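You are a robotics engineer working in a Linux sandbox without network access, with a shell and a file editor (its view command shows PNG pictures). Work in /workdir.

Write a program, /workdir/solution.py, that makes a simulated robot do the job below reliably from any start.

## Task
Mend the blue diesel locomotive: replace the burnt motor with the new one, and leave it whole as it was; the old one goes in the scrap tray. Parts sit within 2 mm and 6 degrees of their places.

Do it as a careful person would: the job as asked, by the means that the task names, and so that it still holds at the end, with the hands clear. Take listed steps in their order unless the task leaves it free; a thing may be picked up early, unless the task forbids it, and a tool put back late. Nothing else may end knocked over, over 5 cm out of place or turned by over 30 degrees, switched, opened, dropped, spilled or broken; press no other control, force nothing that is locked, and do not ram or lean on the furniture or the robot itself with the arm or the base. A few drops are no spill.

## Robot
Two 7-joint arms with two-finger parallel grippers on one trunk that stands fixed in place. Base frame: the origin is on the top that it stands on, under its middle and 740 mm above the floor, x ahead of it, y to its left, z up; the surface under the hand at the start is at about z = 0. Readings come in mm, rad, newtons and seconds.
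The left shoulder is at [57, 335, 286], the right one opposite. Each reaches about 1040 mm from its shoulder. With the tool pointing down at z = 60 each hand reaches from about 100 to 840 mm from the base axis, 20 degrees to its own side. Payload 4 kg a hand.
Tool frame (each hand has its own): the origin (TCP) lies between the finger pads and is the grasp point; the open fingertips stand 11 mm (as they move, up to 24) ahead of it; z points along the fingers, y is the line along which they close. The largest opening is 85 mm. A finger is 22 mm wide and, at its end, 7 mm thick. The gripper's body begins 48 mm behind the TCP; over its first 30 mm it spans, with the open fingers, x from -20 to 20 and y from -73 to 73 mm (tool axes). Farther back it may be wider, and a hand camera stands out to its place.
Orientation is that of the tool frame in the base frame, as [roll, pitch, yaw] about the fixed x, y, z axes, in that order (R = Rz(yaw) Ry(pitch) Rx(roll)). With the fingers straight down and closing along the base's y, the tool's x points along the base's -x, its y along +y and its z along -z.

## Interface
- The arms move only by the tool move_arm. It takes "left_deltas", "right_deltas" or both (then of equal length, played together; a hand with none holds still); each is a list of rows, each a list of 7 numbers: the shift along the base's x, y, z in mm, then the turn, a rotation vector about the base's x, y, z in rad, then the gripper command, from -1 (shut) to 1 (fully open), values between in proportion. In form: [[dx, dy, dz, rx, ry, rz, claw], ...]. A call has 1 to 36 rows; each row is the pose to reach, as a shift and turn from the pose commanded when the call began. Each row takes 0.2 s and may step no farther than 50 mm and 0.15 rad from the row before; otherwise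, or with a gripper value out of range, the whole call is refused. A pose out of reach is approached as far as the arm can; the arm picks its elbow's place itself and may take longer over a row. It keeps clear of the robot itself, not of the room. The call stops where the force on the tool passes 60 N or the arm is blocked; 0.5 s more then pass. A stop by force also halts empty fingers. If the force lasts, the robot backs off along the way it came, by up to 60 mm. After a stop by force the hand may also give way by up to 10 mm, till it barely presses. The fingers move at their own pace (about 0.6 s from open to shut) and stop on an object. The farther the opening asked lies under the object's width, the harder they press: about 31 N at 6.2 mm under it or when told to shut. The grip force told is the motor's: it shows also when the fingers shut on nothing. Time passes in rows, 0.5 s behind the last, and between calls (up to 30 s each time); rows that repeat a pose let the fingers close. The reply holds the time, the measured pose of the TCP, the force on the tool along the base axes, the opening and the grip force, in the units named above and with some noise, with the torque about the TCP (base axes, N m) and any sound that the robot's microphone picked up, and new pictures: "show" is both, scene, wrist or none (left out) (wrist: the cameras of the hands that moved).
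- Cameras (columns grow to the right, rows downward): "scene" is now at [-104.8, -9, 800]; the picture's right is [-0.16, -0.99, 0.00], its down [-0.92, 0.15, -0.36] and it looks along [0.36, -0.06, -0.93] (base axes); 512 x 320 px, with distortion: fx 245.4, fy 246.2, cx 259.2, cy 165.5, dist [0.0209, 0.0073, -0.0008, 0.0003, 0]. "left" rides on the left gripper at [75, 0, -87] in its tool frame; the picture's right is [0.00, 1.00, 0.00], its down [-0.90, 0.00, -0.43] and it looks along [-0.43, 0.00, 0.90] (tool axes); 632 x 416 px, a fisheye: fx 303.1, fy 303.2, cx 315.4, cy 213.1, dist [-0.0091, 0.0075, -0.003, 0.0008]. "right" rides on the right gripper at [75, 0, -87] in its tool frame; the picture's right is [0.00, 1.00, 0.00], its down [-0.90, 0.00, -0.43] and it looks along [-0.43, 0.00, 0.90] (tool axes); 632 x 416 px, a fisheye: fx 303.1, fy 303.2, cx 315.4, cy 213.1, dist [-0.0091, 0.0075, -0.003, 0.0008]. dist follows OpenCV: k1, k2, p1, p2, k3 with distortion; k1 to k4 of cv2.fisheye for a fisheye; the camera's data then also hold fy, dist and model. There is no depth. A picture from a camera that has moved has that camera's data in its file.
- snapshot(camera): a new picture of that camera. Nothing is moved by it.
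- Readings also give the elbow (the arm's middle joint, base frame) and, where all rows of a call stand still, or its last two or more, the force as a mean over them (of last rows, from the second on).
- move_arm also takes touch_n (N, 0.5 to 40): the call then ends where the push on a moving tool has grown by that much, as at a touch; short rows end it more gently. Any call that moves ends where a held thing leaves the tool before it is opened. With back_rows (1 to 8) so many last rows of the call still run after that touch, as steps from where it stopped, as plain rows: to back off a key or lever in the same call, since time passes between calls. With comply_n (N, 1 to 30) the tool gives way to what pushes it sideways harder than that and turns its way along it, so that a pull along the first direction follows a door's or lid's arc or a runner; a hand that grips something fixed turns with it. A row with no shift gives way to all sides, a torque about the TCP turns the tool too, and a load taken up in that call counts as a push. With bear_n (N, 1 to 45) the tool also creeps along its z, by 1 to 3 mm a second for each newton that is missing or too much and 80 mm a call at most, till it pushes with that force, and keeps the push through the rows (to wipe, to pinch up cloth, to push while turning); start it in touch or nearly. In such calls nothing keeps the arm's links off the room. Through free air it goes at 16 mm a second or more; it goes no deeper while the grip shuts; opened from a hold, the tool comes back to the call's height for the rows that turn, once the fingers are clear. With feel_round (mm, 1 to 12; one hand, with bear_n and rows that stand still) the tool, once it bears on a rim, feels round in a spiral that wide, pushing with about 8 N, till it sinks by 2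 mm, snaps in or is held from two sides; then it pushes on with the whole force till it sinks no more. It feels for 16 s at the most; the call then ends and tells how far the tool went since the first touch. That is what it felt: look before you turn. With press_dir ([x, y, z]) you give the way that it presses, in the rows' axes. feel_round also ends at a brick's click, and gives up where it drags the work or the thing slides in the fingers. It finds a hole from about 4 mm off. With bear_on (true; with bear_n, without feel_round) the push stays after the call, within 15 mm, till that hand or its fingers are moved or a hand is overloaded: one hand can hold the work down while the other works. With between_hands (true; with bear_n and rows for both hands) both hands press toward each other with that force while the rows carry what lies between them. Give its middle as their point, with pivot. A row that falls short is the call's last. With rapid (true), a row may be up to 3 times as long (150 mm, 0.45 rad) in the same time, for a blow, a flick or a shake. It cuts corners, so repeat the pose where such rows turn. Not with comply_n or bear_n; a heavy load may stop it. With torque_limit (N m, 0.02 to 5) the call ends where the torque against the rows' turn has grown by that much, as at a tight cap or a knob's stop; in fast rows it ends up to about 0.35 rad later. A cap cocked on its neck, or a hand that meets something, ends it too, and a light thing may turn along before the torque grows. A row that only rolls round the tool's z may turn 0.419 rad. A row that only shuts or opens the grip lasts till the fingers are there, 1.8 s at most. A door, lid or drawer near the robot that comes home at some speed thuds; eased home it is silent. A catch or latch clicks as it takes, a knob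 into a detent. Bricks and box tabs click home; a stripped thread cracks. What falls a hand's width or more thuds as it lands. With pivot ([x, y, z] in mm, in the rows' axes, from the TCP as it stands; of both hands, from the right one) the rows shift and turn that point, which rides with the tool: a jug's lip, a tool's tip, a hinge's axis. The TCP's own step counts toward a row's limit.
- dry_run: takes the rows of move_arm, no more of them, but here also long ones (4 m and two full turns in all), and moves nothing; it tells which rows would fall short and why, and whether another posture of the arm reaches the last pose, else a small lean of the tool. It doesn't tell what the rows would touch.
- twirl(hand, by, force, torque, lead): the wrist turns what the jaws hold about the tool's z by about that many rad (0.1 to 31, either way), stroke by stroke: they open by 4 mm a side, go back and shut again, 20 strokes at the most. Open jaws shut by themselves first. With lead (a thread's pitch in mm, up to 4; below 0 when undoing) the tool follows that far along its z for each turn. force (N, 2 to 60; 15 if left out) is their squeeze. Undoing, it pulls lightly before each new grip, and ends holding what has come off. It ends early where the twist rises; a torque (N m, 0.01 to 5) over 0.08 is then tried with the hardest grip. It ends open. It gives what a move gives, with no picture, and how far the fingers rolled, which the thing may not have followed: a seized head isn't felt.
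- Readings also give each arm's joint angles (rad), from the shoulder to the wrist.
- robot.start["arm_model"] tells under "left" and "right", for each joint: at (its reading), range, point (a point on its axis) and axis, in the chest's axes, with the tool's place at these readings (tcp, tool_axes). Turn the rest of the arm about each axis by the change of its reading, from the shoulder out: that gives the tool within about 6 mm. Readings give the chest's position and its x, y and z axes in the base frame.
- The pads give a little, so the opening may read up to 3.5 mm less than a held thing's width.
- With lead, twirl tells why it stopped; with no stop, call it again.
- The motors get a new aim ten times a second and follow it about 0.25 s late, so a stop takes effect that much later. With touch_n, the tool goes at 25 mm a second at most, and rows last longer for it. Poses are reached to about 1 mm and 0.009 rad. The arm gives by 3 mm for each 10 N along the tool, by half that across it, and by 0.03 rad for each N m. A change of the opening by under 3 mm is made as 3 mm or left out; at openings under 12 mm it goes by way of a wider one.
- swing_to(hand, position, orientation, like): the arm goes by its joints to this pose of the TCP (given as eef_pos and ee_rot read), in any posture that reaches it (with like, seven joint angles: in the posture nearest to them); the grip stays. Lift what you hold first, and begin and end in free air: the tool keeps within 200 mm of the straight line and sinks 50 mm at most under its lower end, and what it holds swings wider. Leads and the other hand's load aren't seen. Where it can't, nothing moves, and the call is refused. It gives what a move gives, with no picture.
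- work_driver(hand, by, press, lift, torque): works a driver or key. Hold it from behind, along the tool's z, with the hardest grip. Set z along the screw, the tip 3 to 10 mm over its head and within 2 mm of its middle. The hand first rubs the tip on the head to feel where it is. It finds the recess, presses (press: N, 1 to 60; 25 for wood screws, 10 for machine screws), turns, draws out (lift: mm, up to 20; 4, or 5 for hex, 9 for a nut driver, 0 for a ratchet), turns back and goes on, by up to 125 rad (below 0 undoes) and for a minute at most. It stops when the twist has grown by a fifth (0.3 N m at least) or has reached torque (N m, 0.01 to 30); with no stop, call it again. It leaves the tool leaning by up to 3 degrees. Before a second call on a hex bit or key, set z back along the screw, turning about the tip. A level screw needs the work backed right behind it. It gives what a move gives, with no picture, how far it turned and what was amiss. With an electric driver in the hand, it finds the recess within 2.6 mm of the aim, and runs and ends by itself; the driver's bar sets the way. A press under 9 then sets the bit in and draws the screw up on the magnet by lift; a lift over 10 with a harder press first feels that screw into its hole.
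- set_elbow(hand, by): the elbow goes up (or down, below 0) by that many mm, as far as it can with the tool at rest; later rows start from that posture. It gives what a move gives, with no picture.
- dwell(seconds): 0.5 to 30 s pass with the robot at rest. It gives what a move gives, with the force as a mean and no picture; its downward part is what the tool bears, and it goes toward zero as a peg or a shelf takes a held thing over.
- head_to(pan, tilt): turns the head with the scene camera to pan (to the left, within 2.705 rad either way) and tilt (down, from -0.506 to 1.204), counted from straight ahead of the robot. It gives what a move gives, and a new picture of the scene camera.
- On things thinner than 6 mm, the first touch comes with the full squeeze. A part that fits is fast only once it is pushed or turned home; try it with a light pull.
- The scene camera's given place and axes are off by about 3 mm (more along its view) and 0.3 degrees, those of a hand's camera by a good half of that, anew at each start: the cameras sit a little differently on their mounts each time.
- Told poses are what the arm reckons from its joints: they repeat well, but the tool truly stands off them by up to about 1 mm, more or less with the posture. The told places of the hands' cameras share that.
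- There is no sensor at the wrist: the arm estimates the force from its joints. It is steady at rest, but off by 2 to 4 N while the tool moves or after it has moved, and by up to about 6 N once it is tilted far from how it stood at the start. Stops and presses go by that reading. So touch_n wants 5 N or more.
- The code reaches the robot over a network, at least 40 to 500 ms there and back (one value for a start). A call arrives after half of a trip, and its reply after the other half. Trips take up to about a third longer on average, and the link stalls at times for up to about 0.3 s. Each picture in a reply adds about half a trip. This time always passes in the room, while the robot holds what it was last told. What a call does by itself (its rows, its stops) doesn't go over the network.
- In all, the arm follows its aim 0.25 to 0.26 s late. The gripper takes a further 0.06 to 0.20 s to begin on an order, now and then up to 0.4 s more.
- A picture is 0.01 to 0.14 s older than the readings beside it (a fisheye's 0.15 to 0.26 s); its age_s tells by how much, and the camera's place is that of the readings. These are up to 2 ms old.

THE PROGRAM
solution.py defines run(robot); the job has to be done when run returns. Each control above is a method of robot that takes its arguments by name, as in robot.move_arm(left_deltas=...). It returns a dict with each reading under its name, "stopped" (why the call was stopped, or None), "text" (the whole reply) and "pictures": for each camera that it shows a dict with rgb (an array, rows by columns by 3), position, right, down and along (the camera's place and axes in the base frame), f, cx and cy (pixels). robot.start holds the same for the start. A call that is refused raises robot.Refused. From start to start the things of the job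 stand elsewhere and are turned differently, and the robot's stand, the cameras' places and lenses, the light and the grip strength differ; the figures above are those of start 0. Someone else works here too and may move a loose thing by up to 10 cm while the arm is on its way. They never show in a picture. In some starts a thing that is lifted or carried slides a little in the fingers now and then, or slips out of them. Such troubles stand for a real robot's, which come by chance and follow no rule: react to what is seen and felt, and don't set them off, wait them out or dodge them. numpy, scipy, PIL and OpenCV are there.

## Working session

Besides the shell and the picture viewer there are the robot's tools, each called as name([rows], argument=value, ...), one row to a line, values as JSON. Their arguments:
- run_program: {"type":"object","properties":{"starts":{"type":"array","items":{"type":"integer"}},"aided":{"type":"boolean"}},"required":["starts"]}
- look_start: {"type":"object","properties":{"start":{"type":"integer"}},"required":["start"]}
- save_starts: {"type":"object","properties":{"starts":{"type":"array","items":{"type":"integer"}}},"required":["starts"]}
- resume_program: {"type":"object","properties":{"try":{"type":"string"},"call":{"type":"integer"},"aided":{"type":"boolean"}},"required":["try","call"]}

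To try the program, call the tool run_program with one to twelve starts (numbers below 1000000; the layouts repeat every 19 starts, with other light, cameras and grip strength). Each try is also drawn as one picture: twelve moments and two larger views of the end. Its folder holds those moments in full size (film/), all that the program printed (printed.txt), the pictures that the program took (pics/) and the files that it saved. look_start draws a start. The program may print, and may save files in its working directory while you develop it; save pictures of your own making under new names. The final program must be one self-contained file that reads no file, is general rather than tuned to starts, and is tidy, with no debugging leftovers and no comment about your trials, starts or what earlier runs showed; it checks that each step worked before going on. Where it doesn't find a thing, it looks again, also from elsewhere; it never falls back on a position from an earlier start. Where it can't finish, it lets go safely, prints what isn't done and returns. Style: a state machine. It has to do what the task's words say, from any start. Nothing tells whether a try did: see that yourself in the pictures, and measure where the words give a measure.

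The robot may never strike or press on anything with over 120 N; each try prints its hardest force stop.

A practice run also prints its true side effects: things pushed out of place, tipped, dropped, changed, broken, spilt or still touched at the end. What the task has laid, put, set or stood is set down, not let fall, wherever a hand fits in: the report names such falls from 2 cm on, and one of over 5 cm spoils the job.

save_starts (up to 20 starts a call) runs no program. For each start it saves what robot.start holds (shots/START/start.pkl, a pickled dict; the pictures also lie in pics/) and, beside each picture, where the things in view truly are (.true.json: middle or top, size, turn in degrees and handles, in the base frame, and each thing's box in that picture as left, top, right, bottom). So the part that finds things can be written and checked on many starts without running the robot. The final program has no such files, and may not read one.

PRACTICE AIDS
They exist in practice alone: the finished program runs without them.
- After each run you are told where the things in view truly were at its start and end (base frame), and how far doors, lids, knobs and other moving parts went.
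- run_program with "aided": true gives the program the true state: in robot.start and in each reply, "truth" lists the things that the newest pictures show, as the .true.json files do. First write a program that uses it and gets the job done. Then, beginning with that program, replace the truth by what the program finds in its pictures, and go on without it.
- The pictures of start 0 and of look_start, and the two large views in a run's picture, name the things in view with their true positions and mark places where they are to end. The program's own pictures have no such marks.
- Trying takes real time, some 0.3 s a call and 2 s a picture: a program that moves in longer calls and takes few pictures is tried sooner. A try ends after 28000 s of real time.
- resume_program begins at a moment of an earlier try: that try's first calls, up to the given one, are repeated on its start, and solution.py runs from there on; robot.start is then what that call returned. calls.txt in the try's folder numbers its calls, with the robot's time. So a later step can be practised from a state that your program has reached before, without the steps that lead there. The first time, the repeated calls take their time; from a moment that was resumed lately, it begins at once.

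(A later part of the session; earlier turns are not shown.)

View /tmp/a.png

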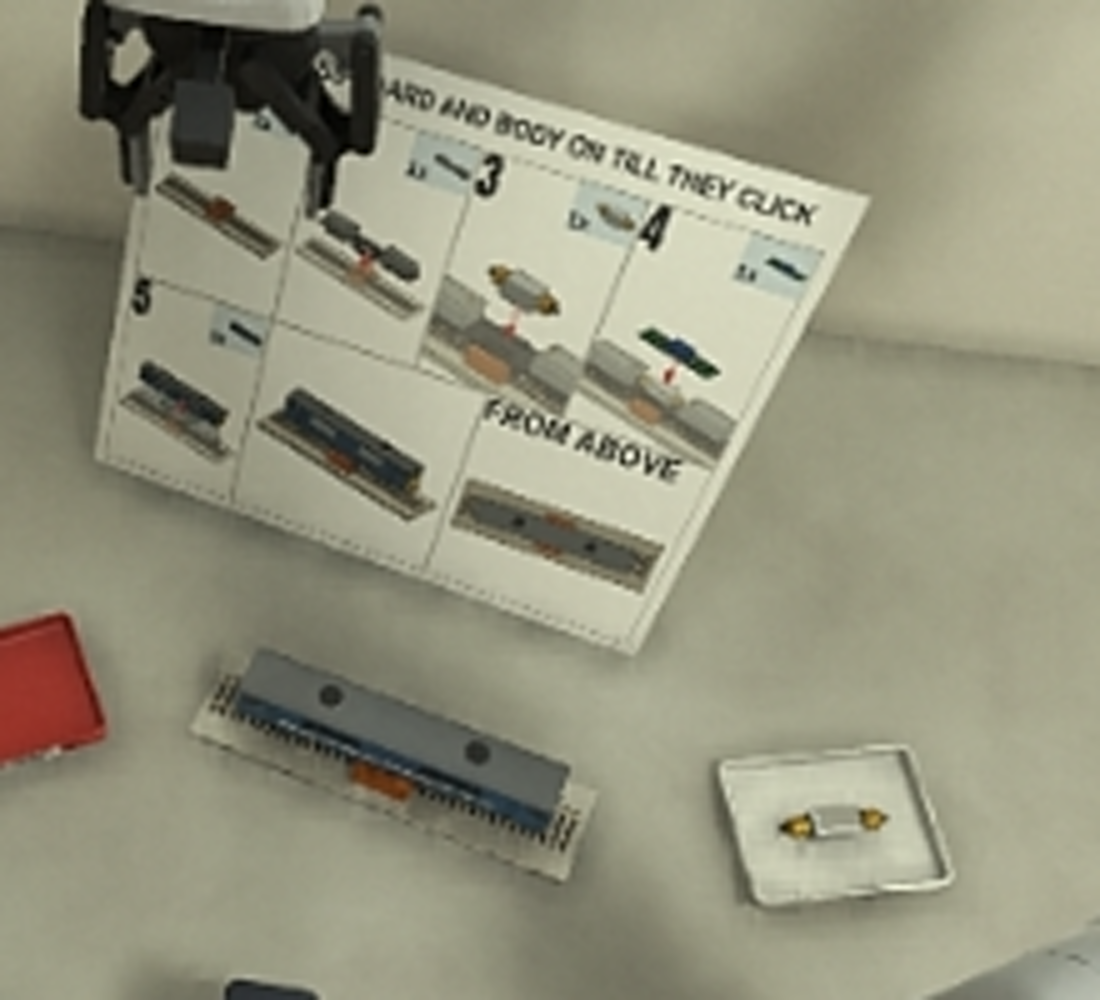

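View /tmp/b.png

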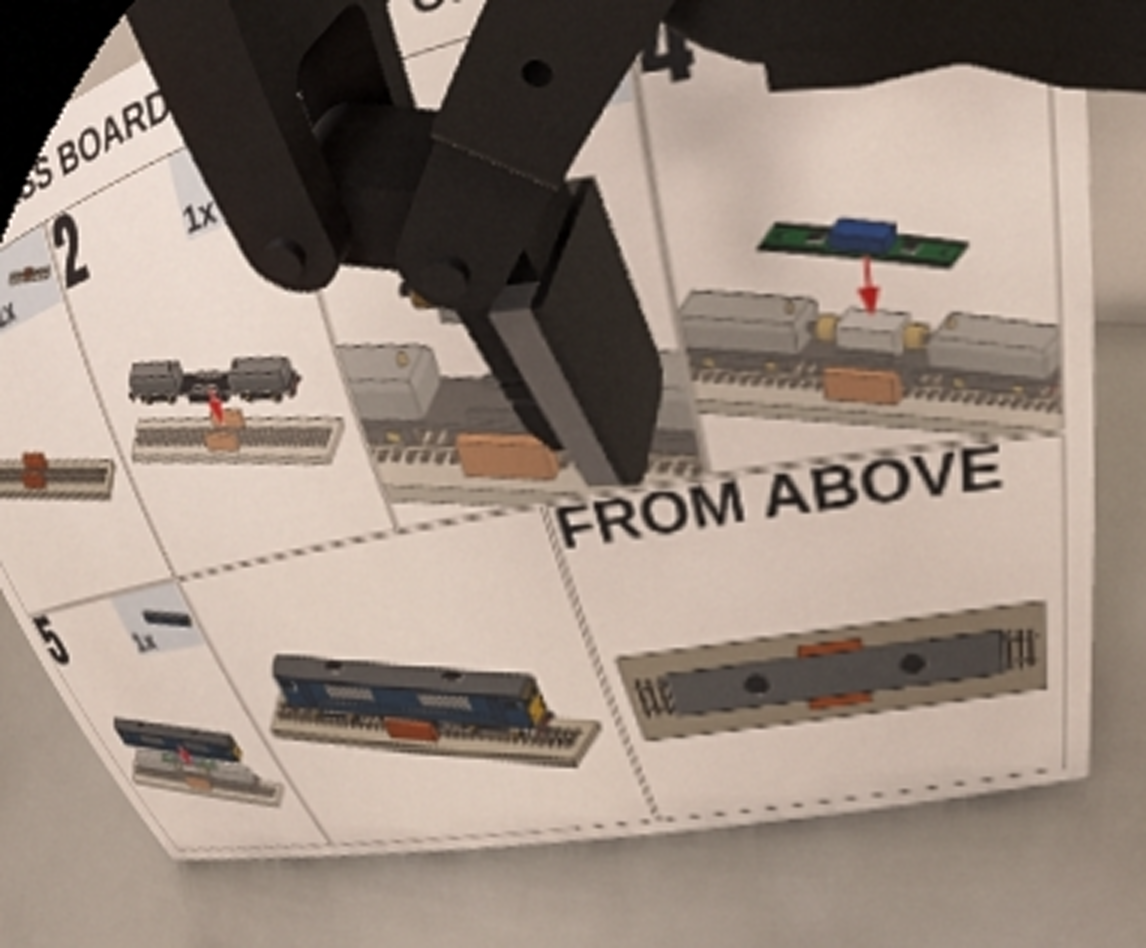

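```bash
mkdir -p /workdir/dev; cd /workdir; cat > dev/kin.py <<'E'
import numpy as np, pickle
from scipy.spatial.transform import Rotation as Rot
class Kin:
    def __init__(s, m, chest):
        s.at=np.array(m['at']); s.rng=np.array(m['range']); s.pt=np.array(m['point'])+chest; s.ax=np.array(m['axis']); s.tcp=np.array(m['tcp'])+chest; s.R=np.array(m['tool_axes']).T
    def fk(s,q):
        R=np.eye(3); t=np.zeros(3); P=[];A=[]
        for i in range(7):
            P.append(R@s.pt[i]+t); A.append(R@s.ax[i])
            Ri=Rot.from_rotvec(s.ax[i]*(q[i]-s.at[i])).as_matrix()
            t=R@(s.pt[i]-Ri@s.pt[i])+t; R=R@Ri
        return R@s.tcp+t, R@s.R, np.array(P), np.array(A)
    def ik(s,p,R,q0,it=100):
        q=np.array(q0,float)
        for _ in range(it):
            pp,RR,P,A=s.fk(q)
            e=np.r_[(p-pp)/300,Rot.from_matrix(R@RR.T).as_rotvec()]
            if np.linalg.norm(e)<1e-4: break
            J=np.vstack([np.cross(A,pp-P).T/300,A.T])
            dq=J.T@np.linalg.solve(J@J.T+1e-4*np.eye(6),e)
            q+=dq*min(1,0.2/np.abs(dq).max())
        return q
def down(yaw):
    c,s=np.cos(yaw),np.sin(yaw)
    return np.array([[c,s,0],[s,-c,0],[0,0,-1.]])
if __name__=='__main__':
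    np.set_printoptions(precision=2,suppress=True,linewidth=160)
    for st in range(19):
        d=pickle.load(open(f'/workdir/shots/{st}/start.pkl','rb'))
        print(st,d['left_eef_pos'],np.array(d['left_joint angles']),d['right_eef_pos'],np.array(d['right_joint angles']))
    d=pickle.load(open(f'/workdir/shots/7/start.pkl','rb'))
    for h in ['left','right']:
        k=Kin(d['arm_model'][h],np.array(d['chest position']))
        for p in [(270,0,60),(150,60,60),(360,-50,60),(300,-300,20),(300,300,20)]:
            q=k.ik(np.array(p),down(np.pi),k.at)
            print(h,p,q,k.fk(q)[2][3], k.ik(np.array(p),down(np.pi/2),q)[6], k.ik(np.array(p),down(-np.pi/2),q)[6])
E
python3 dev/kin.py
```

```text
0 [479.2, 256.6, 270.0] [-0.5   0.51 -1.04  1.58  0.45  1.32  2.54] [495.2, -225.4, 242.7] [-0.4   0.6  -1.04  1.57  0.53  1.29  2.42]
1 [429.5, 163.9, 332.5] [-0.08  0.3  -0.68  1.49  0.19  1.42  2.53] [415.3, -196.7, 338.1] [-0.51  0.39 -1.24  1.55  0.37  1.47  2.4 ]
2 [444.2, 118.6, 313.4] [ 0.12  0.37 -0.56  1.44  0.19  1.39  2.46] [446.3, -310.1, 252.4] [-0.83  0.76 -1.57  1.74  0.77  1.45  2.29]
3 [450.3, 93.3, 291.6] [ 0.2   0.42 -0.52  1.44  0.21  1.34  2.41] [489.3, -402.2, 340.6] [ 0.6   0.47  1.24  1.42 -0.45  1.55 -2.53]
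4 [436.1, 145.7, 251.8] [ 0.01  0.38 -0.61  1.65  0.23  1.19  2.46] [433.4, -155.3, 270.7] [-0.06  0.36 -0.68  1.63  0.24  1.24  2.47]
5 [431.8, 158.3, 257.9] [-0.05  0.36 -0.66  1.66  0.24  1.2   2.48] [435.5, -148.1, 267.6] [-0.06  0.38 -0.71  1.62  0.26  1.24  2.44]
6 [416.5, 194.5, 286.9] [-0.09  0.25 -0.57  1.68  0.14  1.25  2.63] [490.3, -234.5, 274.8] [-0.45  0.56 -1.08  1.52  0.5   1.36  2.47]
7 [437.6, 141.1, 321.4] [ 0.15  0.3  -0.43  1.48  0.13  1.39  2.56] [480.2, -255.1, 261.8] [-0.57  0.61 -1.23  1.59  0.59  1.36  2.41]
8 [542.5, 31.4, 324.4] [ 0.44  0.66 -0.27  0.88  0.17  1.62  2.5 ] [555.7, -363.1, 254.5] [ 0.46  0.59  0.91  1.41 -0.47  1.36 -2.68]
9 [471.1, 270.2, 275.9] [-0.55  0.48 -1.05  1.6   0.42  1.32  2.58] [497.9, -217.1, 272.2] [-0.33  0.54 -0.95  1.49  0.44  1.34  2.5 ]
10 [445.8, 310.5, 256.1] [-0.83  0.61 -1.39  1.73  0.62  1.34  2.45] [371.6, -58.8, 344.6] [ 0.57  0.25 -0.18  1.45  0.04  1.44  2.38]
11 [432.2, 157.6, 323.9] [-0.08  0.32 -0.71  1.5   0.21  1.4   2.5 ] [432.1, -159.0, 286.3] [-0.07  0.34 -0.69  1.6   0.23  1.28  2.49]
12 [434.2, 507.4, 251.7] [ 0.11  0.35  0.76  1.7  -0.26  1.19 -2.42] [375.7, -15.4, 336.2] [ 0.76  0.33 -0.03  1.37  0.01  1.45  2.35]
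13 [392.9, 239.2, 333.1] [-0.78  0.58 -1.69  1.66  0.57  1.56  2.2 ] [444.5, -115.4, 334.6] [ 0.17  0.35 -0.49  1.38  0.16  1.45  2.49]
14 [473.8, 266.2, 302.0] [-0.53  0.45 -1.03  1.52  0.39  1.39  2.61] [432.2, -157.8, 260.6] [-0.08  0.37 -0.71  1.66  0.26  1.21  2.45]
15 [537.9, 253.5, 241.6] [-0.31  0.59 -0.8   1.44  0.43  1.28  2.62] [427.8, -170.1, 284.0] [-0.18  0.35 -0.8   1.63  0.26  1.28  2.47]
16 [466.4, 447.7, 332.8] [ 0.11  0.28  0.54  1.47 -0.15  1.43 -2.71] [376.0, 0.6, 312.8] [ 0.84  0.36  0.05  1.4  -0.02  1.39  2.35]
17 [435.5, 148.4, 270.7] [-0.03  0.37 -0.66  1.61  0.24  1.24  2.46] [424.9, -176.1, 321.7] [-0.2   0.3  -0.8   1.55  0.22  1.38  2.52]
18 [456.1, 434.8, 318.3] [ 0.13  0.26  0.52  1.55 -0.13  1.37 -2.74] [454.4, -71.9, 249.6] [ 0.3   0.47 -0.42  1.48  0.2   1.23  2.39]
left (270, 0, 60) [ 0.75  0.61 -0.36  2.01  0.38  0.58  1.78] [240.09 171.28 631.57] 2.9679861079699026 0.6477818114274982
left (150, 60, 60) [ 0.97  0.48 -0.35  2.35  0.45  0.38  1.43] [172.36 175.87 661.01] 2.540842170599597 0.40887115554088865
left (360, -50, 60) [ 0.67  0.75 -0.36  1.69  0.35  0.76  1.94] [286.69 156.45 595.12] 3.202430649751244 0.7276182466805385
left (300, -300, 20) [ 1.09  1.19 -0.36  0.81  0.36  1.19  1.78] [246.48 -12.28 444.7 ] 3.236523477987561 0.3384021606283765
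left (300, 300, 20) [ 0.08  0.56 -0.06  2.52  0.44  0.07  2.58] [282.42 318.29 642.97] 3.4132475848495294 1.79588985138391
right (270, 0, 60) [ 0.44  0.76 -0.84  2.    0.84  0.76  1.35] [ 323.32 -214.42  593.2 ] 0.13217036750692915 2.687435236019392
right (150, 60, 60) [ 0.81  0.76 -0.8   1.97  0.8   0.76  1.05] [ 262.51 -128.26  594.77] -0.1562634359540385 2.382757355767353
right (360, -50, 60) [ 0.18  0.81 -0.87  1.94  0.86  0.82  1.6 ] [ 357.06 -283.23  580.36] 0.362512841629694 2.9628378420759884
right (300, -300, 20) [-0.34  0.67 -0.63  2.51  1.39  0.38  1.58] [ 299.89 -422.62  619.03] 0.2219455590990021 3.0910931993968775
right (300, 300, 20) [ 0.97  1.28 -0.8   0.8   0.8   1.29  1.61] [293.63  -3.37 411.91] 0.12433195722505419 3.118600180854267
```

```bash
cd /workdir; cat > dev/base.py <<'E'
import numpy as np, pickle, cv2
from scipy.spatial.transform import Rotation as Rot
np.set_printoptions(precision=2,suppress=True,linewidth=170)
def down(yaw):
    c,s=np.cos(yaw),np.sin(yaw)
    return np.array([[c,s,0],[s,-c,0],[0,0,-1.]])
class Bot:
    def __init__(s,robot):
        s.r=robot; s.last=robot.start; s.n=0
        s.p={h:np.array(s.last[h+'_eef_pos'],float) for h in('left','right')}
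        s.R={h:Rot.from_euler('xyz',s.last[h+'_ee_rot']).as_matrix() for h in('left','right')}
        s.claw={h:(1.0 if s.last[h+'_grip_force']<5 and s.last[h+'_width']>80 else -1 if s.last[h+'_grip_force']>5 else s.last[h+'_width']/42.5-1) for h in('left','right')}
    def pos(s,h): return np.array(s.last[h+'_eef_pos'],float)
    def rot(s,h): return Rot.from_euler('xyz',s.last[h+'_ee_rot']).as_matrix()
    def rep(s,h,tag=''):
        l=s.last
        print(tag,h,'t',l['t'],'p',s.pos(h),'cmd',s.p[h],'rpy',np.array(l[h+'_ee_rot']),'F',l[h+'_force'],'T',l[h+'_wrist_torque'],'w',l[h+'_width'],'g',l[h+'_grip_force'],'stop',l['stopped'],{k:v for k,v in l.items() if 'sound' in k or 'heard' in k})
    def go(s,h,p=None,R=None,claw=None,step=40,hold=0,tag='',**kw):
        p=s.p[h] if p is None else np.array(p,float); R=s.R[h] if R is None else R
        if claw is not None: s.claw[h]=claw
        d=p-s.p[h]; rv=Rot.from_matrix(R@s.R[h].T).as_rotvec()
        n=int(max(1,np.ceil(np.linalg.norm(d)/step),np.ceil(np.linalg.norm(rv)/0.14)))
        if n+hold>36:
            s.go(h,s.p[h]+d/2,Rot.from_rotvec(rv/2).as_matrix()@s.R[h],step=step,**kw)
            if s.last['stopped']: return s.last
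            return s.go(h,p,R,step=step,hold=hold,tag=tag,**kw)
        rows=[[*map(float,d*(i+1)/n),*map(float,rv*(i+1)/n),float(s.claw[h])] for i in range(n)]
        rows+=[rows[-1]]*hold
        s.last=s.r.move_arm(**{h+'_deltas':rows},**kw)
        if s.last['stopped']: s.p[h]=s.pos(h); s.R[h]=s.rot(h)
        else: s.p[h]=p.copy(); s.R[h]=R.copy()
        s.rep(h,tag); return s.last
    def snap(s,cam,name):
        r=s.r.snapshot(camera=cam); pic=dict(r['pictures'][cam])
        pic['read']={k:v for k,v in r.items() if k!='pictures'}
        pickle.dump(pic,open(name+'.pkl','wb'))
        return pic
def W(w): return w/42.5-1
E
cat > solution.py <<'E'
import sys,os
sys.path.insert(0,'/workdir/dev')
from base import *
def run(robot):
    print(os.getcwd(), [a for a in dir(robot) if a[0]!='_'])
    b=Bot(robot)
    print(robot.start['truth'])
    T={t['name']:t for t in robot.start['truth']}
    c=np.array(T['service stand']['centre']); yaw=np.radians(T['service stand']['yaw'])
    u=np.array([np.cos(yaw),np.sin(yaw),0]); v=np.array([-u[1],u[0],0]); c[2]=0; Z=np.array([0,0,1.])
    b.go('right',[300,-330,330],down(np.radians(110)))
    print(b.last['text'])
    b.go('left',[300,200,330],down(np.radians(-150)-0.0))
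    # leaflet views
    b.go('left',[330,30,260],Rot.from_euler('y',-0.35).as_matrix()@down(np.pi),hold=2); b.snap('left','leaf')
    b.go('left',[300,30,260],down(np.radians(-150)))
    b.go('left',c+Z*170,down(yaw),hold=2); b.snap('left','a1');print(b.last['text'])
    b.go('left',c+Z*95,down(yaw),hold=2); b.snap('left','a2')
    b.go('left',c+Z*170,down(yaw))
    b.go('left',c+Z*150,down(yaw-np.pi/2))
    b.go('left',c+Z*95-v*40,down(yaw-np.pi/2),hold=2); b.snap('left','a3')
    b.go('left',c+Z*35-v*85,Rot.from_rotvec(u*0.3).as_matrix()@down(yaw-np.pi/2),hold=2); b.snap('left','a4')
    b.go('left',c+Z*200-v*85,down(yaw-np.pi/2))
    m=np.array(T['new motor']['centre']); my=np.radians(T['new motor']['yaw'])
    b.go('right',m+Z*60,down(my+np.pi),hold=2); r=b.snap('right','m1')
    b.go('right',m+Z*40,down(my+1.5*np.pi),hold=2); r=b.snap('right','m2')
    print(r['read'])
E
```

```text
(no output)
```

run_program(starts=[7], aided=true)

```text
start 7: the program ran to its end; ended at 28 s after 20 calls; force stops 0; side effects: none; picture: runs/002_start7/film.png
truly, at the start (base frame, mm): service stand middle [321.0, -9.0, 12.0], turned -94.0 degrees; new motor middle [270.0, -250.0, 12.0], turned -90.0 degrees; diesel chassis middle [321.0, -9.0, 33.0], turned -94.0 degrees; locomotive body middle [321.0, -9.0, 47.0], turned -94.0 degrees; diesel scrap top [310.0, 233.0, 4.0], turned -94.0 degrees; locomotive leaflet middle [520.0, 14.0, 133.0], turned -100.0 degrees; spares tray middle [270.0, -250.0, 8.0], turned -90.0 degrees; scrap tray middle [310.0, 233.0, 8.0], turned -94.0 degrees
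truly, at the end (base frame, mm): service stand middle [321.0, -9.0, 12.0], turned -94.0 degrees; new motor middle [270.0, -250.0, 12.0], turned -90.0 degrees; diesel chassis middle [321.0, -9.0, 33.0], turned -94.0 degrees; locomotive body middle [321.0, -9.0, 47.0], turned -94.0 degrees; diesel scrap top [310.0, 233.0, 4.0], turned -94.0 degrees; spares tray middle [270.0, -250.0, 8.0], turned -90.0 degrees; locomotive leaflet middle [520.0, 14.0, 133.0], turned -100.0 degrees; scrap tray middle [310.0, 233.0, 8.0], turned -94.0 degrees
the tool's z of: [3.491, -4.887]
chest position: [0.1, -0.0, 285.8]
chest axes: [[1.0, 0.0, 0.0], [0.0, 1.0, 0.0], [0.0, 0.0, 1.0]]
head pan, tilt: [-0.061, 1.091]
 left t 12.0 p [321.2  -9.1  94.7] cmd [321.  -9.  95.] rpy [-3.14  0.   -1.64] F [1.4, -1.3, 0.2] T [0.07, 0.07, 0.06] w 85.2 g 0.1 stop None {}
 left t 13.4 p [320.4  -8.8 170.1] cmd [321.  -9. 170.] rpy [-3.14 -0.   -1.64] F [-0.1, -0.8, -1.7] T [-0.1, -0.07, 0.08] w 85.2 g 0.1 stop None {}
 left t 16.4 p [321.1  -9.3 150.2] cmd [321.  -9. 150.] rpy [-3.14  0.    3.07] F [0.5, 0.8, -1.1] T [-0.15, 0.15, 0.04] w 85.2 g 0.0 stop None {}
 left t 17.9 p [281.1  -5.6  95.8] cmd [281.1   -6.21  95.  ] rpy [-3.14  0.    3.07] F [2.7, -0.2, 0.7] T [-0.05, 0.26, 0.13] w 85.2 g 0.1 stop None {}
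 left t 19.9 p [236.6  -3.   35. ] cmd [236.21  -3.07  35.  ] rpy [3.14 0.29 3.08] F [1.9, -1.5, 0.2] T [-0.07, 0.12, 0.13] w 85.2 g 0.1 stop None {}
 left t 22.0 p [235.9  -2.8 200.1] cmd [236.21  -3.07 200.  ] rpy [3.14 0.   3.07] F [2.0, -0.6, -2.3] T [0.06, 0.08, 0.09] w 85.2 g 0.1 stop None {}
 right t 24.6 p [ 269.8 -250.6   71.9] cmd [ 270. -250.   72.] rpy [3.14 0.   1.57] F [1.0, -0.2, -1.5] T [-0.06, 0.05, 0.09] w 85.2 g 0.0 stop None {}
 right t 27.6 p [ 271.9 -249.1   56.1] cmd [ 270. -250.   52.] rpy [-3.14 -0.01  2.88] F [0.2, -2.8, -1.9] T [0.31, -0.08, -0.04] w 85.2 g 0.0 stop None {}
{'stopped': None, 'text': 'taken', 'taken': '', 'truth': [{'name': 'service stand', 'centre': [321.0, -9.0, 12.0], 'size': [270.0, 70.0, 25.0], 'yaw': -94.0, 'tilt': 0, 'foot_top_z': [0.0, 25.0]}, {'name': 'new motor', 'centre': [270.0, -250.0, 12.0], 'size': [71.0, 20.0, 16.0], 'yaw': -90.0, 'tilt': 0, 'foot_top_z': [4.0, 20.0]}, {'name': 'diesel chassis', 'centre': [321.0, -9.0, 33.0], 'size': [216.0, 35.0, 39.0], 'yaw': -94.0, 'tilt': 0, 'foot_top_z': [13.0, 52.0]}, {'name': 'locomotive body', 'centre': [321.0, -9.0, 47.0], 'size': [214.0, 35.0, 36.0], 'yaw': -94.0, 'tilt': 0, 'foot_top_z': [29.0, 65.0]}, {'name': 'diesel scrap', 'top': [310.0, 233.0, 4.0], 'size': [124.0, 94.0], 'yaw': -94.0}, {'name': 'spares tray', 'centre': [270.0, -250.0, 8.0], 'size': [130.0, 100.0, 16.0], 'yaw': -90.0, 'tilt': 0, 'foot_top_z': [0.0, 16.0]}, {'name': 'locomotive leaflet', 'centre': [520.0, 14.0, 133.0], 'size': [420.0, 193.0, 265.0], 'yaw': -100.0, 'tilt': 0, 'foot_top_z': [0.0, 265.0]}, {'name': 'scrap tray', 'centre': [310.0, 233.0, 8.0], 'size': [130.0, 100.0, 16.0], 'yaw': -94.0, 'tilt': 0, 'foot_top_z': [0.0, 16.0]}]}
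```

```bash
cd /workdir; ls -R runs | head -60; head -c 3500 runs/002_start7/printed.txt; cat runs/002_start7/calls.txt | head -30
```

```text
runs:
002_start7

runs/002_start7:
a1.pkl
a2.pkl
a3.pkl
a4.pkl
calls.txt
film
film.png
leaf.pkl
m1.pkl
m2.pkl
pics
printed.txt
solution.py

runs/002_start7/film:
00_0s.png
01_0s.png
02_6s.png
03_6s.png
04_12s.png
05_12s.png
06_18s.png
07_18s.png
08_25s.png
09_25s.png
10_28s.png
11_28s.png

runs/002_start7/pics:
000_left.json
000_left.png
000_right.json
000_right.png
000_scene.json
000_scene.png
005_left.json
005_left.png
008_left.json
008_left.png
011_left.json
011_left.png
016_left.json
016_left.png
018_left.json
018_left.png
022_right.json
022_right.png
024_right.json
024_right.png
/workdir/runs/002_start7 ['Refused', 'start']
[{'name': 'service stand', 'centre': [321.0, -9.0, 12.0], 'size': [270.0, 70.0, 25.0], 'yaw': -94.0, 'tilt': 0, 'foot_top_z': [0.0, 25.0]}, {'name': 'new motor', 'centre': [270.0, -250.0, 12.0], 'size': [71.0, 20.0, 16.0], 'yaw': -90.0, 'tilt': 0, 'foot_top_z': [4.0, 20.0]}, {'name': 'diesel chassis', 'centre': [321.0, -9.0, 33.0], 'size': [216.0, 35.0, 39.0], 'yaw': -94.0, 'tilt': 0, 'foot_top_z': [13.0, 52.0]}, {'name': 'locomotive body', 'centre': [321.0, -9.0, 47.0], 'size': [214.0, 35.0, 36.0], 'yaw': -94.0, 'tilt': 0, 'foot_top_z': [29.0, 65.0]}, {'name': 'diesel scrap', 'top': [310.0, 233.0, 4.0], 'size': [124.0, 94.0], 'yaw': -94.0}, {'name': 'locomotive leaflet', 'centre': [520.0, 14.0, 133.0], 'size': [420.0, 193.0, 265.0], 'yaw': -100.0, 'tilt': 0, 'foot_top_z': [0.0, 265.0]}, {'name': 'spares tray', 'centre': [270.0, -250.0, 8.0], 'size': [130.0, 100.0, 16.0], 'yaw': -90.0, 'tilt': 0, 'foot_top_z': [0.0, 16.0]}, {'name': 'scrap tray', 'centre': [310.0, 233.0, 8.0], 'size': [130.0, 100.0, 16.0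], 'yaw': -94.0, 'tilt': 0, 'foot_top_z': [0.0, 16.0]}]
 right t 2.5 p [ 299.5 -329.7  329.7] cmd [ 300. -330.  330.] rpy [3.14 0.   1.92] F [2.2, 0.6, -1.9] T [-0.05, 0.14, 0.05] w 85.2 g 0.1 stop None {}
t: 2.5
left_eef_pos: [437.6, 141.1, 321.3]
left_ee_rot: [-3.141, -0.002, -3.14]
left_force: [0.7, 0.3, -0.7]
left_wrist_torque: [-0.05, 0.08, 0.01]
left_width: 85.2
left_grip_force: 0.1
left_joint angles: [0.15, 0.305, -0.428, 1.478, 0.126, 1.386, 2.557]
left_elbow: [184.0, 317.0, 687.8]
right_eef_pos: [299.5, -329.7, 329.7]
right_ee_rot: [3.138, 0.0, 1.918]
right_force: [2.2, 0.6, -1.9]
right_wrist_torque: [-0.05, 0.14, 0.05]
right_width: 85.2
right_grip_force: 0.1
right_joint angles: [-1.306, -0.321, -0.911, 1.913, -0.257, 1.433, 2.374]
right_elbow: [16.0, -199.0, 684.0]
right joints allow a turn about the tool's z of: [6.283, -0.873]
chest position: [0.1, -0.0, 285.8]
chest axes: [[1.0, 0.0, 0.0], [0.0, 1.0, 0.0], [0.0, 0.0, 1.0]]
head pan, tilt: [-0.061, 1.091]
 left t 4.1 p [300.  200.4 329.6] cmd [300. 200. 330.] rpy [ 3.14 -0.   -2.62] F [1.5, 0.0, -2.0] T [-0.14, 0.07, 0.06] w 85.2 g 0.0 stop None {}
 left t 6.1 p [330.2  29.7 259.9] cmd [330.  30. 260.] rpy [-3.14  0.34 -3.14] F [2.1, -2.3, -0.4] T [0.02, 0.27, 0.08] w 85.2 g 0.1 stop None {}
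 left t 7.9 p [300.8  30.1 260.1] cmd [300.  30. 260.] rpy [ 3.14  0.   -2.62] F [0.5, 0.1, -0.1] T [-0.17, 0.11, 0.16] w 85.2 g 0.1 stop None {}
 left t 10.4 p [321.1  -8.6 169.8] cmd [321.  -9. 170.] rpy [ 3.14  0.   -1.64] F [0.0, -0.1, -1.0] T [-0.28, -0.17, 0.29] w 85.2 g 0.0 stop None {}
t: 10.4
left_eef_pos: [321.1, -8.6, 169.8]
left_ee_rot: [3.14, 0.004, -1.642]
left_force: [0.0, -0.1, -1.0]
left_mean force: [0.18, -0.03, -0.85]
left_wrist_torque: [-0.28, -0.17, 0.29]
left_width: 85.2
left_grip_force: 0.0
left_joint angles: [0.66, 0.464, -0.358, 1.768, 0.195, 0.948, 0.546]
left_elbow: [211.2, 220.0, 663.1]
right_eef_pos: [299.7, -330.0, 329.6]
right_ee_rot: [3.142, -0.001, 1.921]
right_force: [1.9, 0.5, -1.7]
right_mean force: [1.75, 0.56, -1.73]
right_wrist_torque: [-0.02, 0.08, 0.06]
right_width: 85.2
right_grip_force: 0.0
right_joint angles: [-1.306, -0.316, -0.918, 1.909, -0.251, 1.433, 2.368]
right_elbow: [17.1, -202.0, 683.9]
left joints allow a turn about the tool's z of: [3.491, -4.887]
chest position: [0.1, -0.0, 285.8]
chest axes: [[1.0, 0.0, 0.0], [0.0, 1.0, 0.0], [0.0, 0.0, 1.0]]
head pan, tilt: [-0.061, 1.091]
 left t 12.01 2.5 s move_arm
2 4.1 s move_arm
3 6.1 s move_arm
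4 6.2 s snapshot
5 7.9 s move_arm
6 10.4 s move_arm
7 10.5 s snapshot
8 12.0 s move_arm
9 12.1 s snapshot
10 13.4 s move_arm
11 16.4 s move_arm
12 17.9 s move_arm
13 18.0 s snapshot
14 19.9 s move_arm
15 20.1 s snapshot
16 22.0 s move_arm
17 24.6 s move_arm
18 24.7 s snapshot
19 27.6 s move_arm
20 27.7 s snapshot
```

```bash
cd /workdir; cat > dev/show.py <<'E'
import sys,pickle,cv2,numpy as np
# show.py out scale cols file[:x0,y0,x1,y1] ...
out,sc,cols=sys.argv[1],float(sys.argv[2]),int(sys.argv[3]); ims=[]
for f in sys.argv[4:]:
    f,_,c=f.partition(':')
    im=pickle.load(open(f,'rb'))['rgb'][...,::-1] if f.endswith('pkl') else cv2.imread(f)
    if c:
        x0,y0,x1,y1=map(int,c.split(',')); im=im[y0:y1,x0:x1]
    ims.append(cv2.resize(np.ascontiguousarray(im),None,fx=sc,fy=sc,interpolation=cv2.INTER_CUBIC if sc>=1 else cv2.INTER_AREA))
H=max(i.shape[0] for i in ims);Wd=max(i.shape[1] for i in ims)
ims=[np.pad(i,((0,H-i.shape[0]),(0,Wd-i.shape[1]),(0,0))) for i in ims]
while len(ims)%cols: ims.append(np.zeros_like(ims[0]))
cv2.imwrite(out,np.vstack([np.hstack(ims[i:i+cols]) for i in range(0,len(ims),cols)]))
E
cd runs/002_start7; python3 ../../dev/show.py /tmp/a.png 1.4 2 a1.pkl a2.pkl a3.pkl a4.pkl m1.pkl m2.pkl;  python3 ../../dev/show.py /tmp/b.png 2 1 leaf.pkl
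```

```text
(no output)
```

View /tmp/a.png

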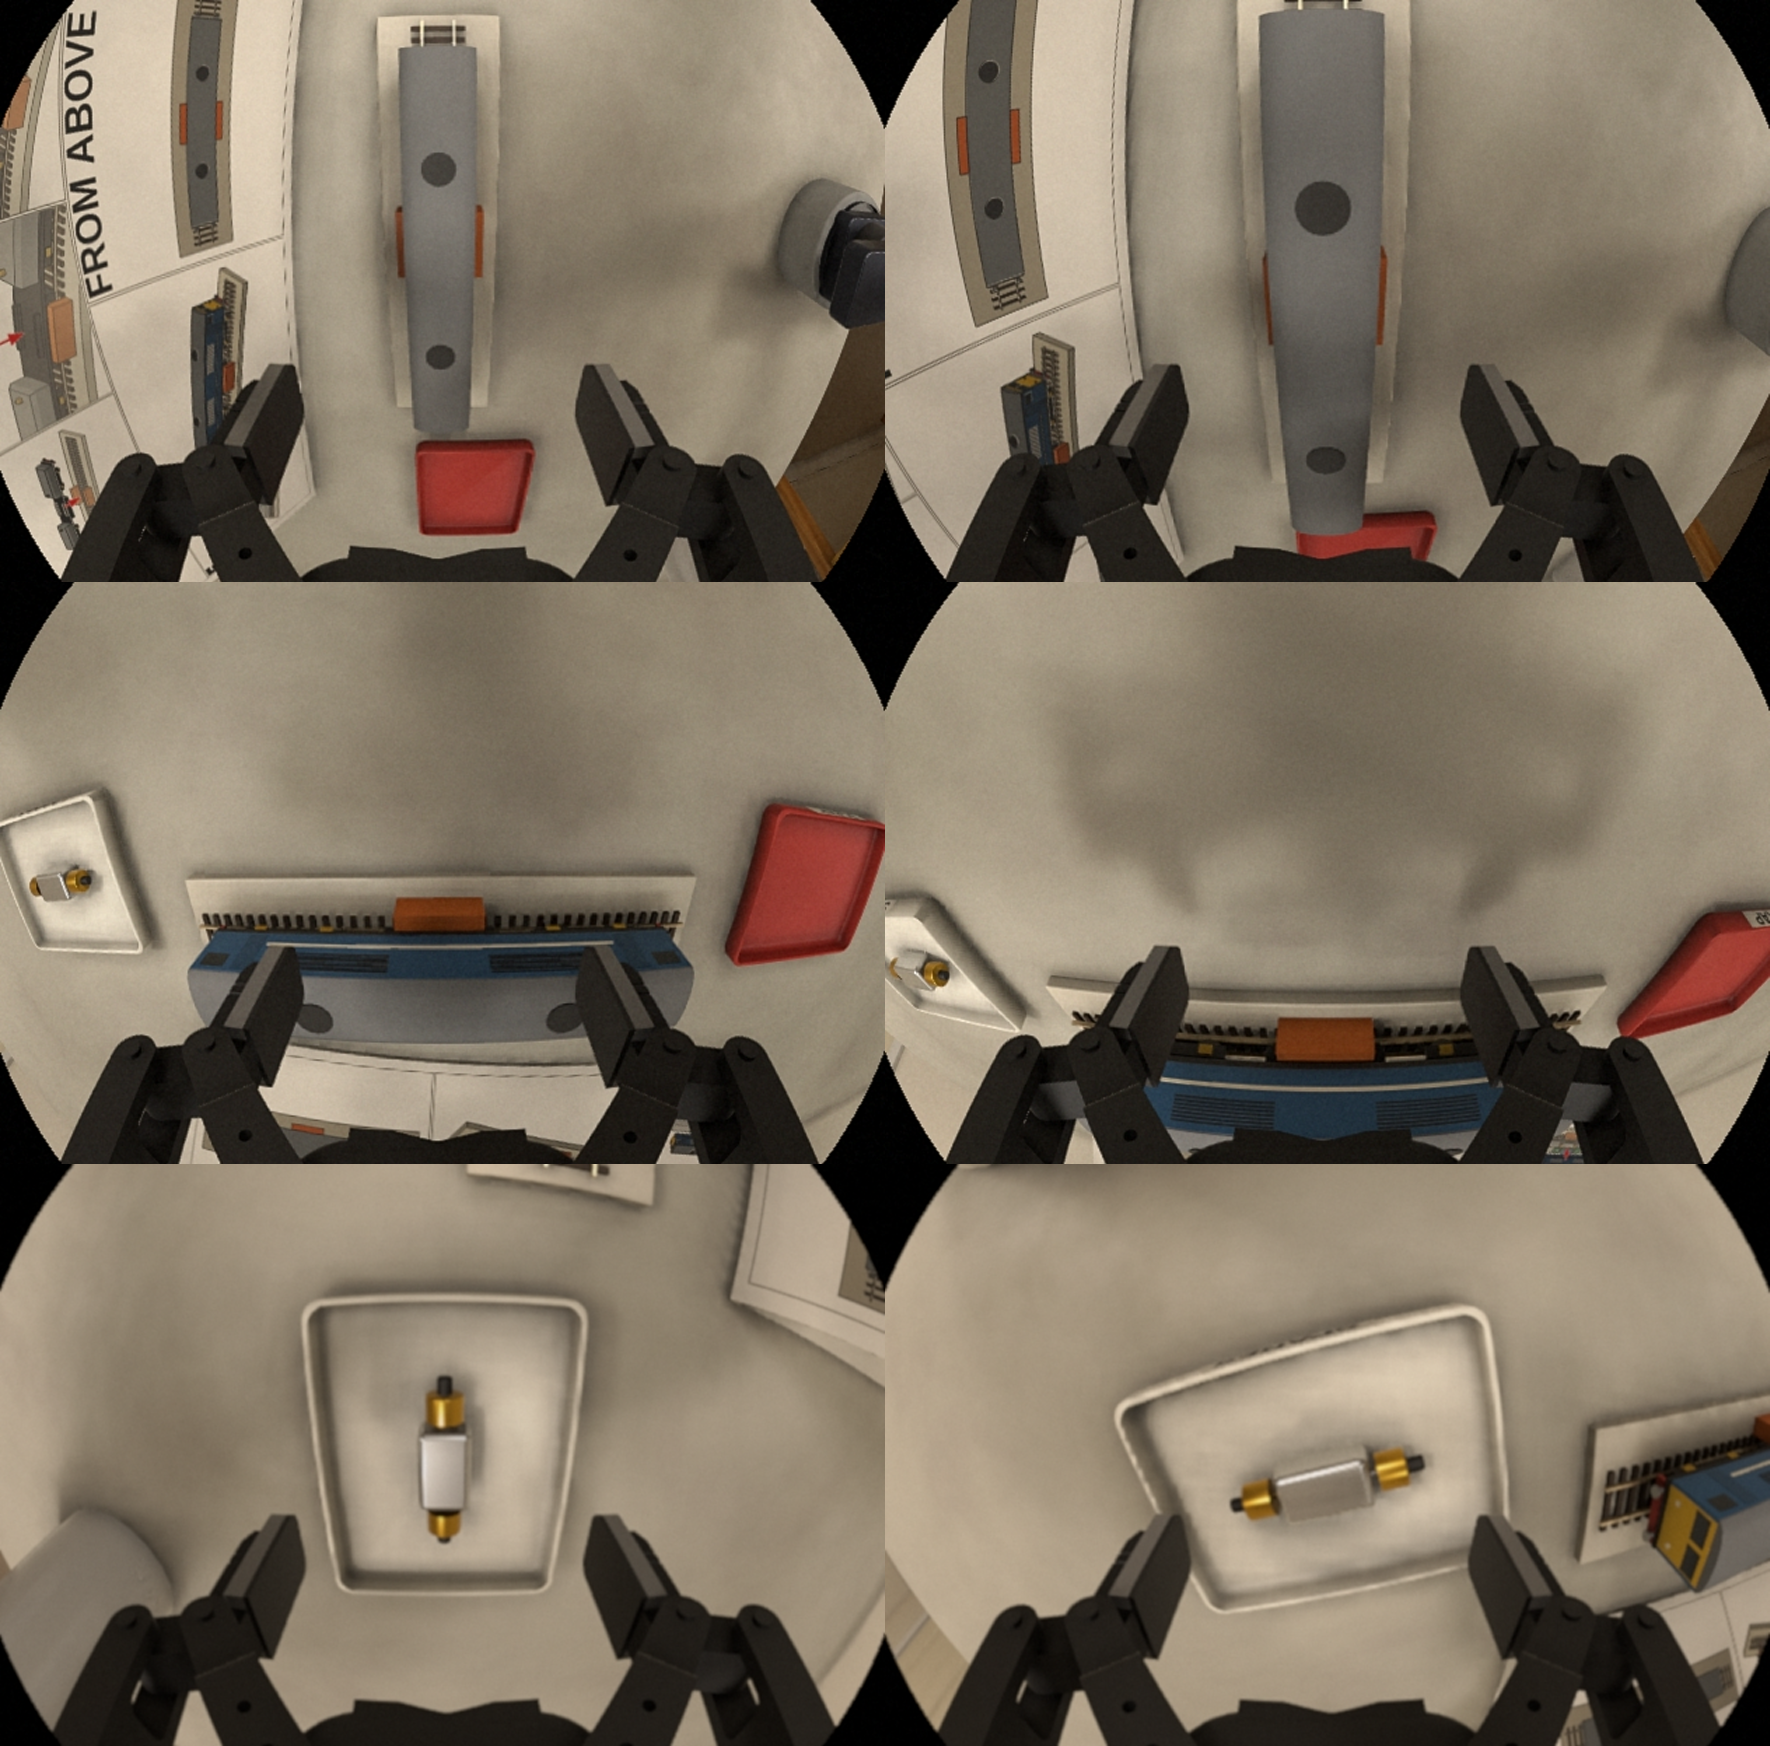

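View /tmp/b.png

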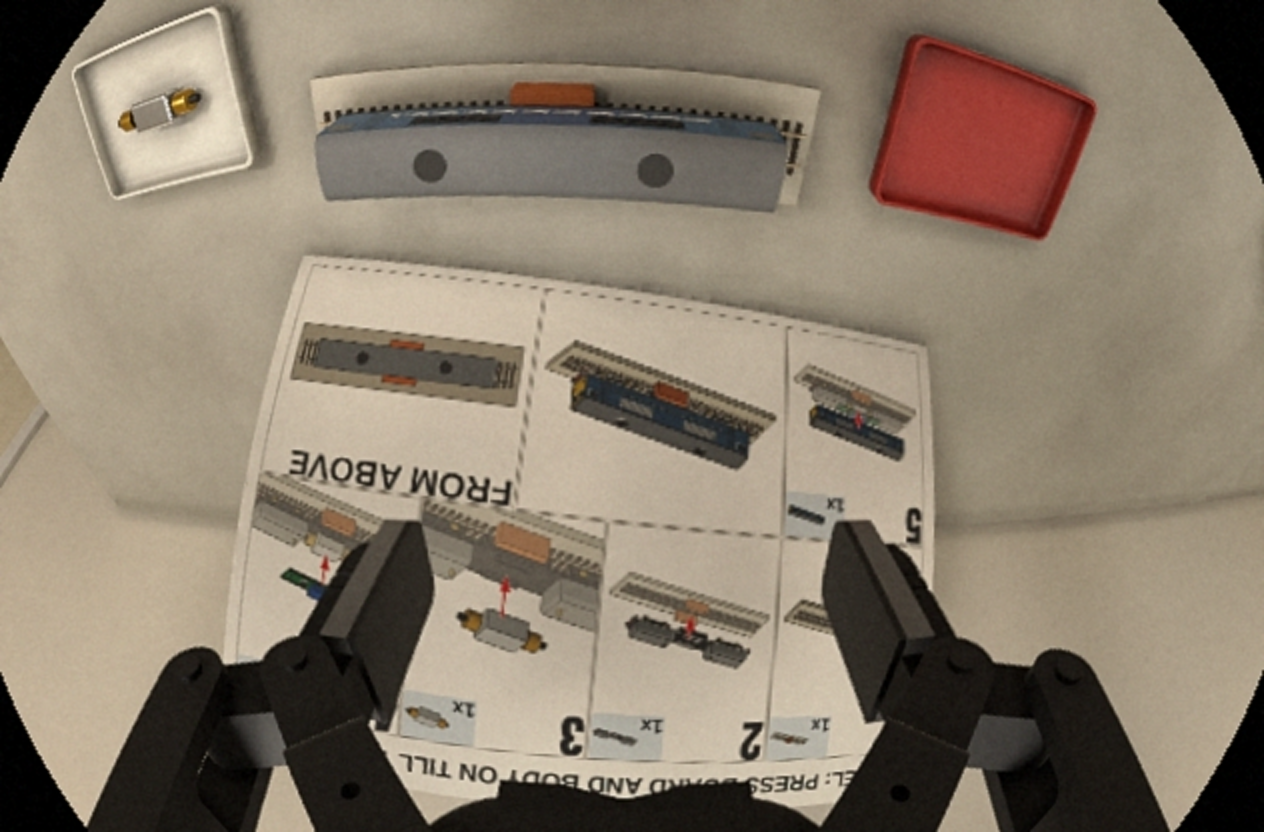

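```bash
cd /workdir; cat > solution.py <<'E'
import sys,os
sys.path.insert(0,'/workdir/dev')
from base import *
def tr(b,names=None):
    for t in b.last.get('truth',[]):
        if 'leaflet' not in t['name'] and 'tray' not in t['name'] and 'scrap' not in t['name']: print('     ',t)
def run(robot):
    b=Bot(robot)
    T={t['name']:t for t in robot.start['truth']}
    c=np.array(T['service stand']['centre']); yaw=np.radians(T['service stand']['yaw'])
    u=np.array([np.cos(yaw),np.sin(yaw),0]); v=np.array([-u[1],u[0],0]); c[2]=0; Z=np.array([0,0,1.])
    b.go('right',[350,-330,330],down(np.radians(90)))
    b.go('left',[300,100,330],down(np.radians(-120)-0.0))
    b.go('left',c+Z*120,down(yaw),claw=W(60))
    b.go('left',c+Z*60,hold=2,step=20); b.snap('left','a1')
    b.go('left',claw=-1,hold=3); b.snap('left','a2')
    for i in range(8):
        b.go('left',b.p['left']+Z*2,hold=2); print([l for l in b.last['text'].split('\n') if not l.startswith(('left_','right_','chest','head','t:'))])
    b.go('left',b.p['left']+Z*50,hold=2,step=10); b.snap('left','a3')
    b.go('left',c-v*130+Z*130)
    b.go('left',c-v*130+Z*40,step=20)
    b.go('left',c-v*130+Z*20,step=4,touch_n=6); b.snap('left','a4')
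    b.go('left',claw=W(60),hold=2)
    b.go('left',c-v*130+Z*130,hold=1);b.snap('left','a5')
    b.go('left',c+Z*130,hold=2,claw=1);b.snap('left','a6')
    b.go('left',c+Z*70,hold=2);b.snap('left','a7')
    b.go('left',c+Z*70-u*50,hold=2);b.snap('left','a8')
    b.go('left',c+Z*110)
    b.go('left',c+Z*110,down(yaw-np.pi/2))
    b.go('left',c+Z*70,hold=2);b.snap('left','a9')
    b.go('left',c+Z*70+v*40,hold=2);b.snap('left','a10')
E
```

```text
(no output)
```

run_program(starts=[7], aided=true)

```text
start 7: the program ran to its end; ended at 43 s after 36 calls; force stops 0; side effects: none; picture: runs/003_start7/film.png
truly, at the start (base frame, mm): service stand middle [321.0, -9.0, 12.0], turned -94.0 degrees; new motor middle [270.0, -250.0, 12.0], turned -90.0 degrees; diesel chassis middle [321.0, -9.0, 33.0], turned -94.0 degrees; locomotive body middle [321.0, -9.0, 47.0], turned -94.0 degrees; diesel scrap top [310.0, 233.0, 4.0], turned -94.0 degrees; locomotive leaflet middle [520.0, 14.0, 133.0], turned -100.0 degrees; spares tray middle [270.0, -250.0, 8.0], turned -90.0 degrees; scrap tray middle [310.0, 233.0, 8.0], turned -94.0 degrees
truly, at the end (base frame, mm): service stand middle [321.0, -9.0, 12.0], turned -94.0 degrees; new motor middle [270.0, -250.0, 12.0], turned -90.0 degrees; diesel chassis middle [321.0, -9.0, 33.0], turned -94.0 degrees; circuit board middle [321.0, -9.0, 52.0], turned -94.0 degrees; locomotive body middle [192.0, 0.0, 18.0], turned -94.0 degrees; burnt motor middle [321.0, -9.0, 37.0], turned -94.0 degrees; diesel scrap top [310.0, 233.0, 4.0], turned -94.0 degrees; locomotive leaflet middle [520.0, 14.0, 133.0], turned -100.0 degrees; scrap tray middle [310.0, 233.0, 8.0], turned -94.0 degrees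; spares tray middle [270.0, -250.0, 8.0], turned -90.0 degrees
21.  -9.  74.] rpy [-3.14 -0.   -1.64] F [0.9, 0.6, -1.8] T [-0.24, -0.08, 0.08] w 35.2 g 45.0 stop None {}
["left joints allow a turn about the tool's z of: [3.316, -4.887]"]
 left t 21.0 p [320.7  -8.8  75.4] cmd [321.  -9.  76.] rpy [-3.14 -0.   -1.64] F [0.1, -1.1, -1.6] T [0.08, -0.14, 0.04] w 35.2 g 44.7 stop None {}
["left joints allow a turn about the tool's z of: [3.316, -4.887]"]
 left t 23.0 p [321.4  -9.2 125.5] cmd [321.  -9. 126.] rpy [-3.14 -0.   -1.64] F [0.3, -0.1, -3.0] T [-0.07, -0.15, 0.1] w 35.2 g 44.7 stop None {}
 left t 24.7 p [191.7   0.3 129.9] cmd [191.32   0.07 130.  ] rpy [-3.14 -0.   -1.64] F [0.2, -1.3, -0.1] T [-0.03, -0.19, -0.02] w 35.2 g 44.6 stop None {}
 left t 26.3 p [190.7   0.3  39.6] cmd [191.32   0.07  40.  ] rpy [ 3.14  0.   -1.64] F [0.1, 0.3, -0.9] T [0.04, -0.08, 0.14] w 35.2 g 44.9 stop None {}
 left t 27.7 p [191.9  -0.8  31.3] cmd [191.9  -0.8  31.3] rpy [ 3.14  0.   -1.64] F [0.8, -1.1, 1.1] T [0.0, 0.09, 0.18] w 35.2 g 45.4 stop stopped in row 4 (left hand): the force on the tool changed by as much as was asked; the commanded pose now lies on the row's line, as far along as the tool got {}
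 left t 29.4 p [192.    0.2  31.3] cmd [191.9  -0.8  31.3] rpy [ 3.14  0.   -1.64] F [0.8, 0.1, -0.7] T [-0.02, -0.02, 0.18] w 60.0 g 0.0 stop None {}
 left t 30.8 p [190.6   1.2 129.8] cmd [191.32   0.07 130.  ] rpy [-3.14 -0.   -1.64] F [1.7, -0.8, 0.2] T [-0.13, 0.03, 0.11] w 60.0 g 0.0 stop None {}
 left t 32.8 p [320.8  -7.6 130. ] cmd [321.  -9. 130.] rpy [ 3.14  0.   -1.64] F [0.5, 0.8, -1.5] T [-0.29, -0.05, -0.03] w 85.2 g 0.1 stop None {}
 left t 34.5 p [320.3  -8.2  69.5] cmd [321.  -9.  70.] rpy [ 3.14  0.   -1.64] F [0.6, -0.4, 1.5] T [0.09, 0.04, 0.05] w 85.2 g 0.2 stop None {}
 left t 36.1 p [323.8  41.8  69.8] cmd [324.49  40.88  70.  ] rpy [ 3.14 -0.   -1.64] F [1.3, -0.7, -2.1] T [-0.05, 0.19, -0.03] w 85.2 g 0.1 stop None {}
 left t 37.4 p [320.3  -8.1 109.7] cmd [321.  -9. 110.] rpy [-3.14  0.   -1.64] F [2.2, 1.4, 1.3] T [-0.35, 0.11, 0.25] w 85.2 g 0.0 stop None {}
 left t 40.4 p [320.4  -8.3 109.2] cmd [321.  -9. 110.] rpy [3.14 0.   3.07] F [0.7, -1.1, -0.4] T [0.16, 0.17, 0.25] w 85.2 g 0.0 stop None {}
 left t 41.7 p [320.4  -8.1  69.8] cmd [321.  -9.  70.] rpy [3.14 0.   3.07] F [-2.0, -0.2, -1.6] T [-0.18, -0.25, 0.04] w 85.2 g 0.0 stop None {}
 left t 43.1 p [360.  -10.9  69.8] cmd [360.9  -11.79  70.  ] rpy [3.14 0.   3.07] F [0.2, 0.1, -0.7] T [-0.06, -0.02, 0.13] w 85.2 g 0.1 stop None {}
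```

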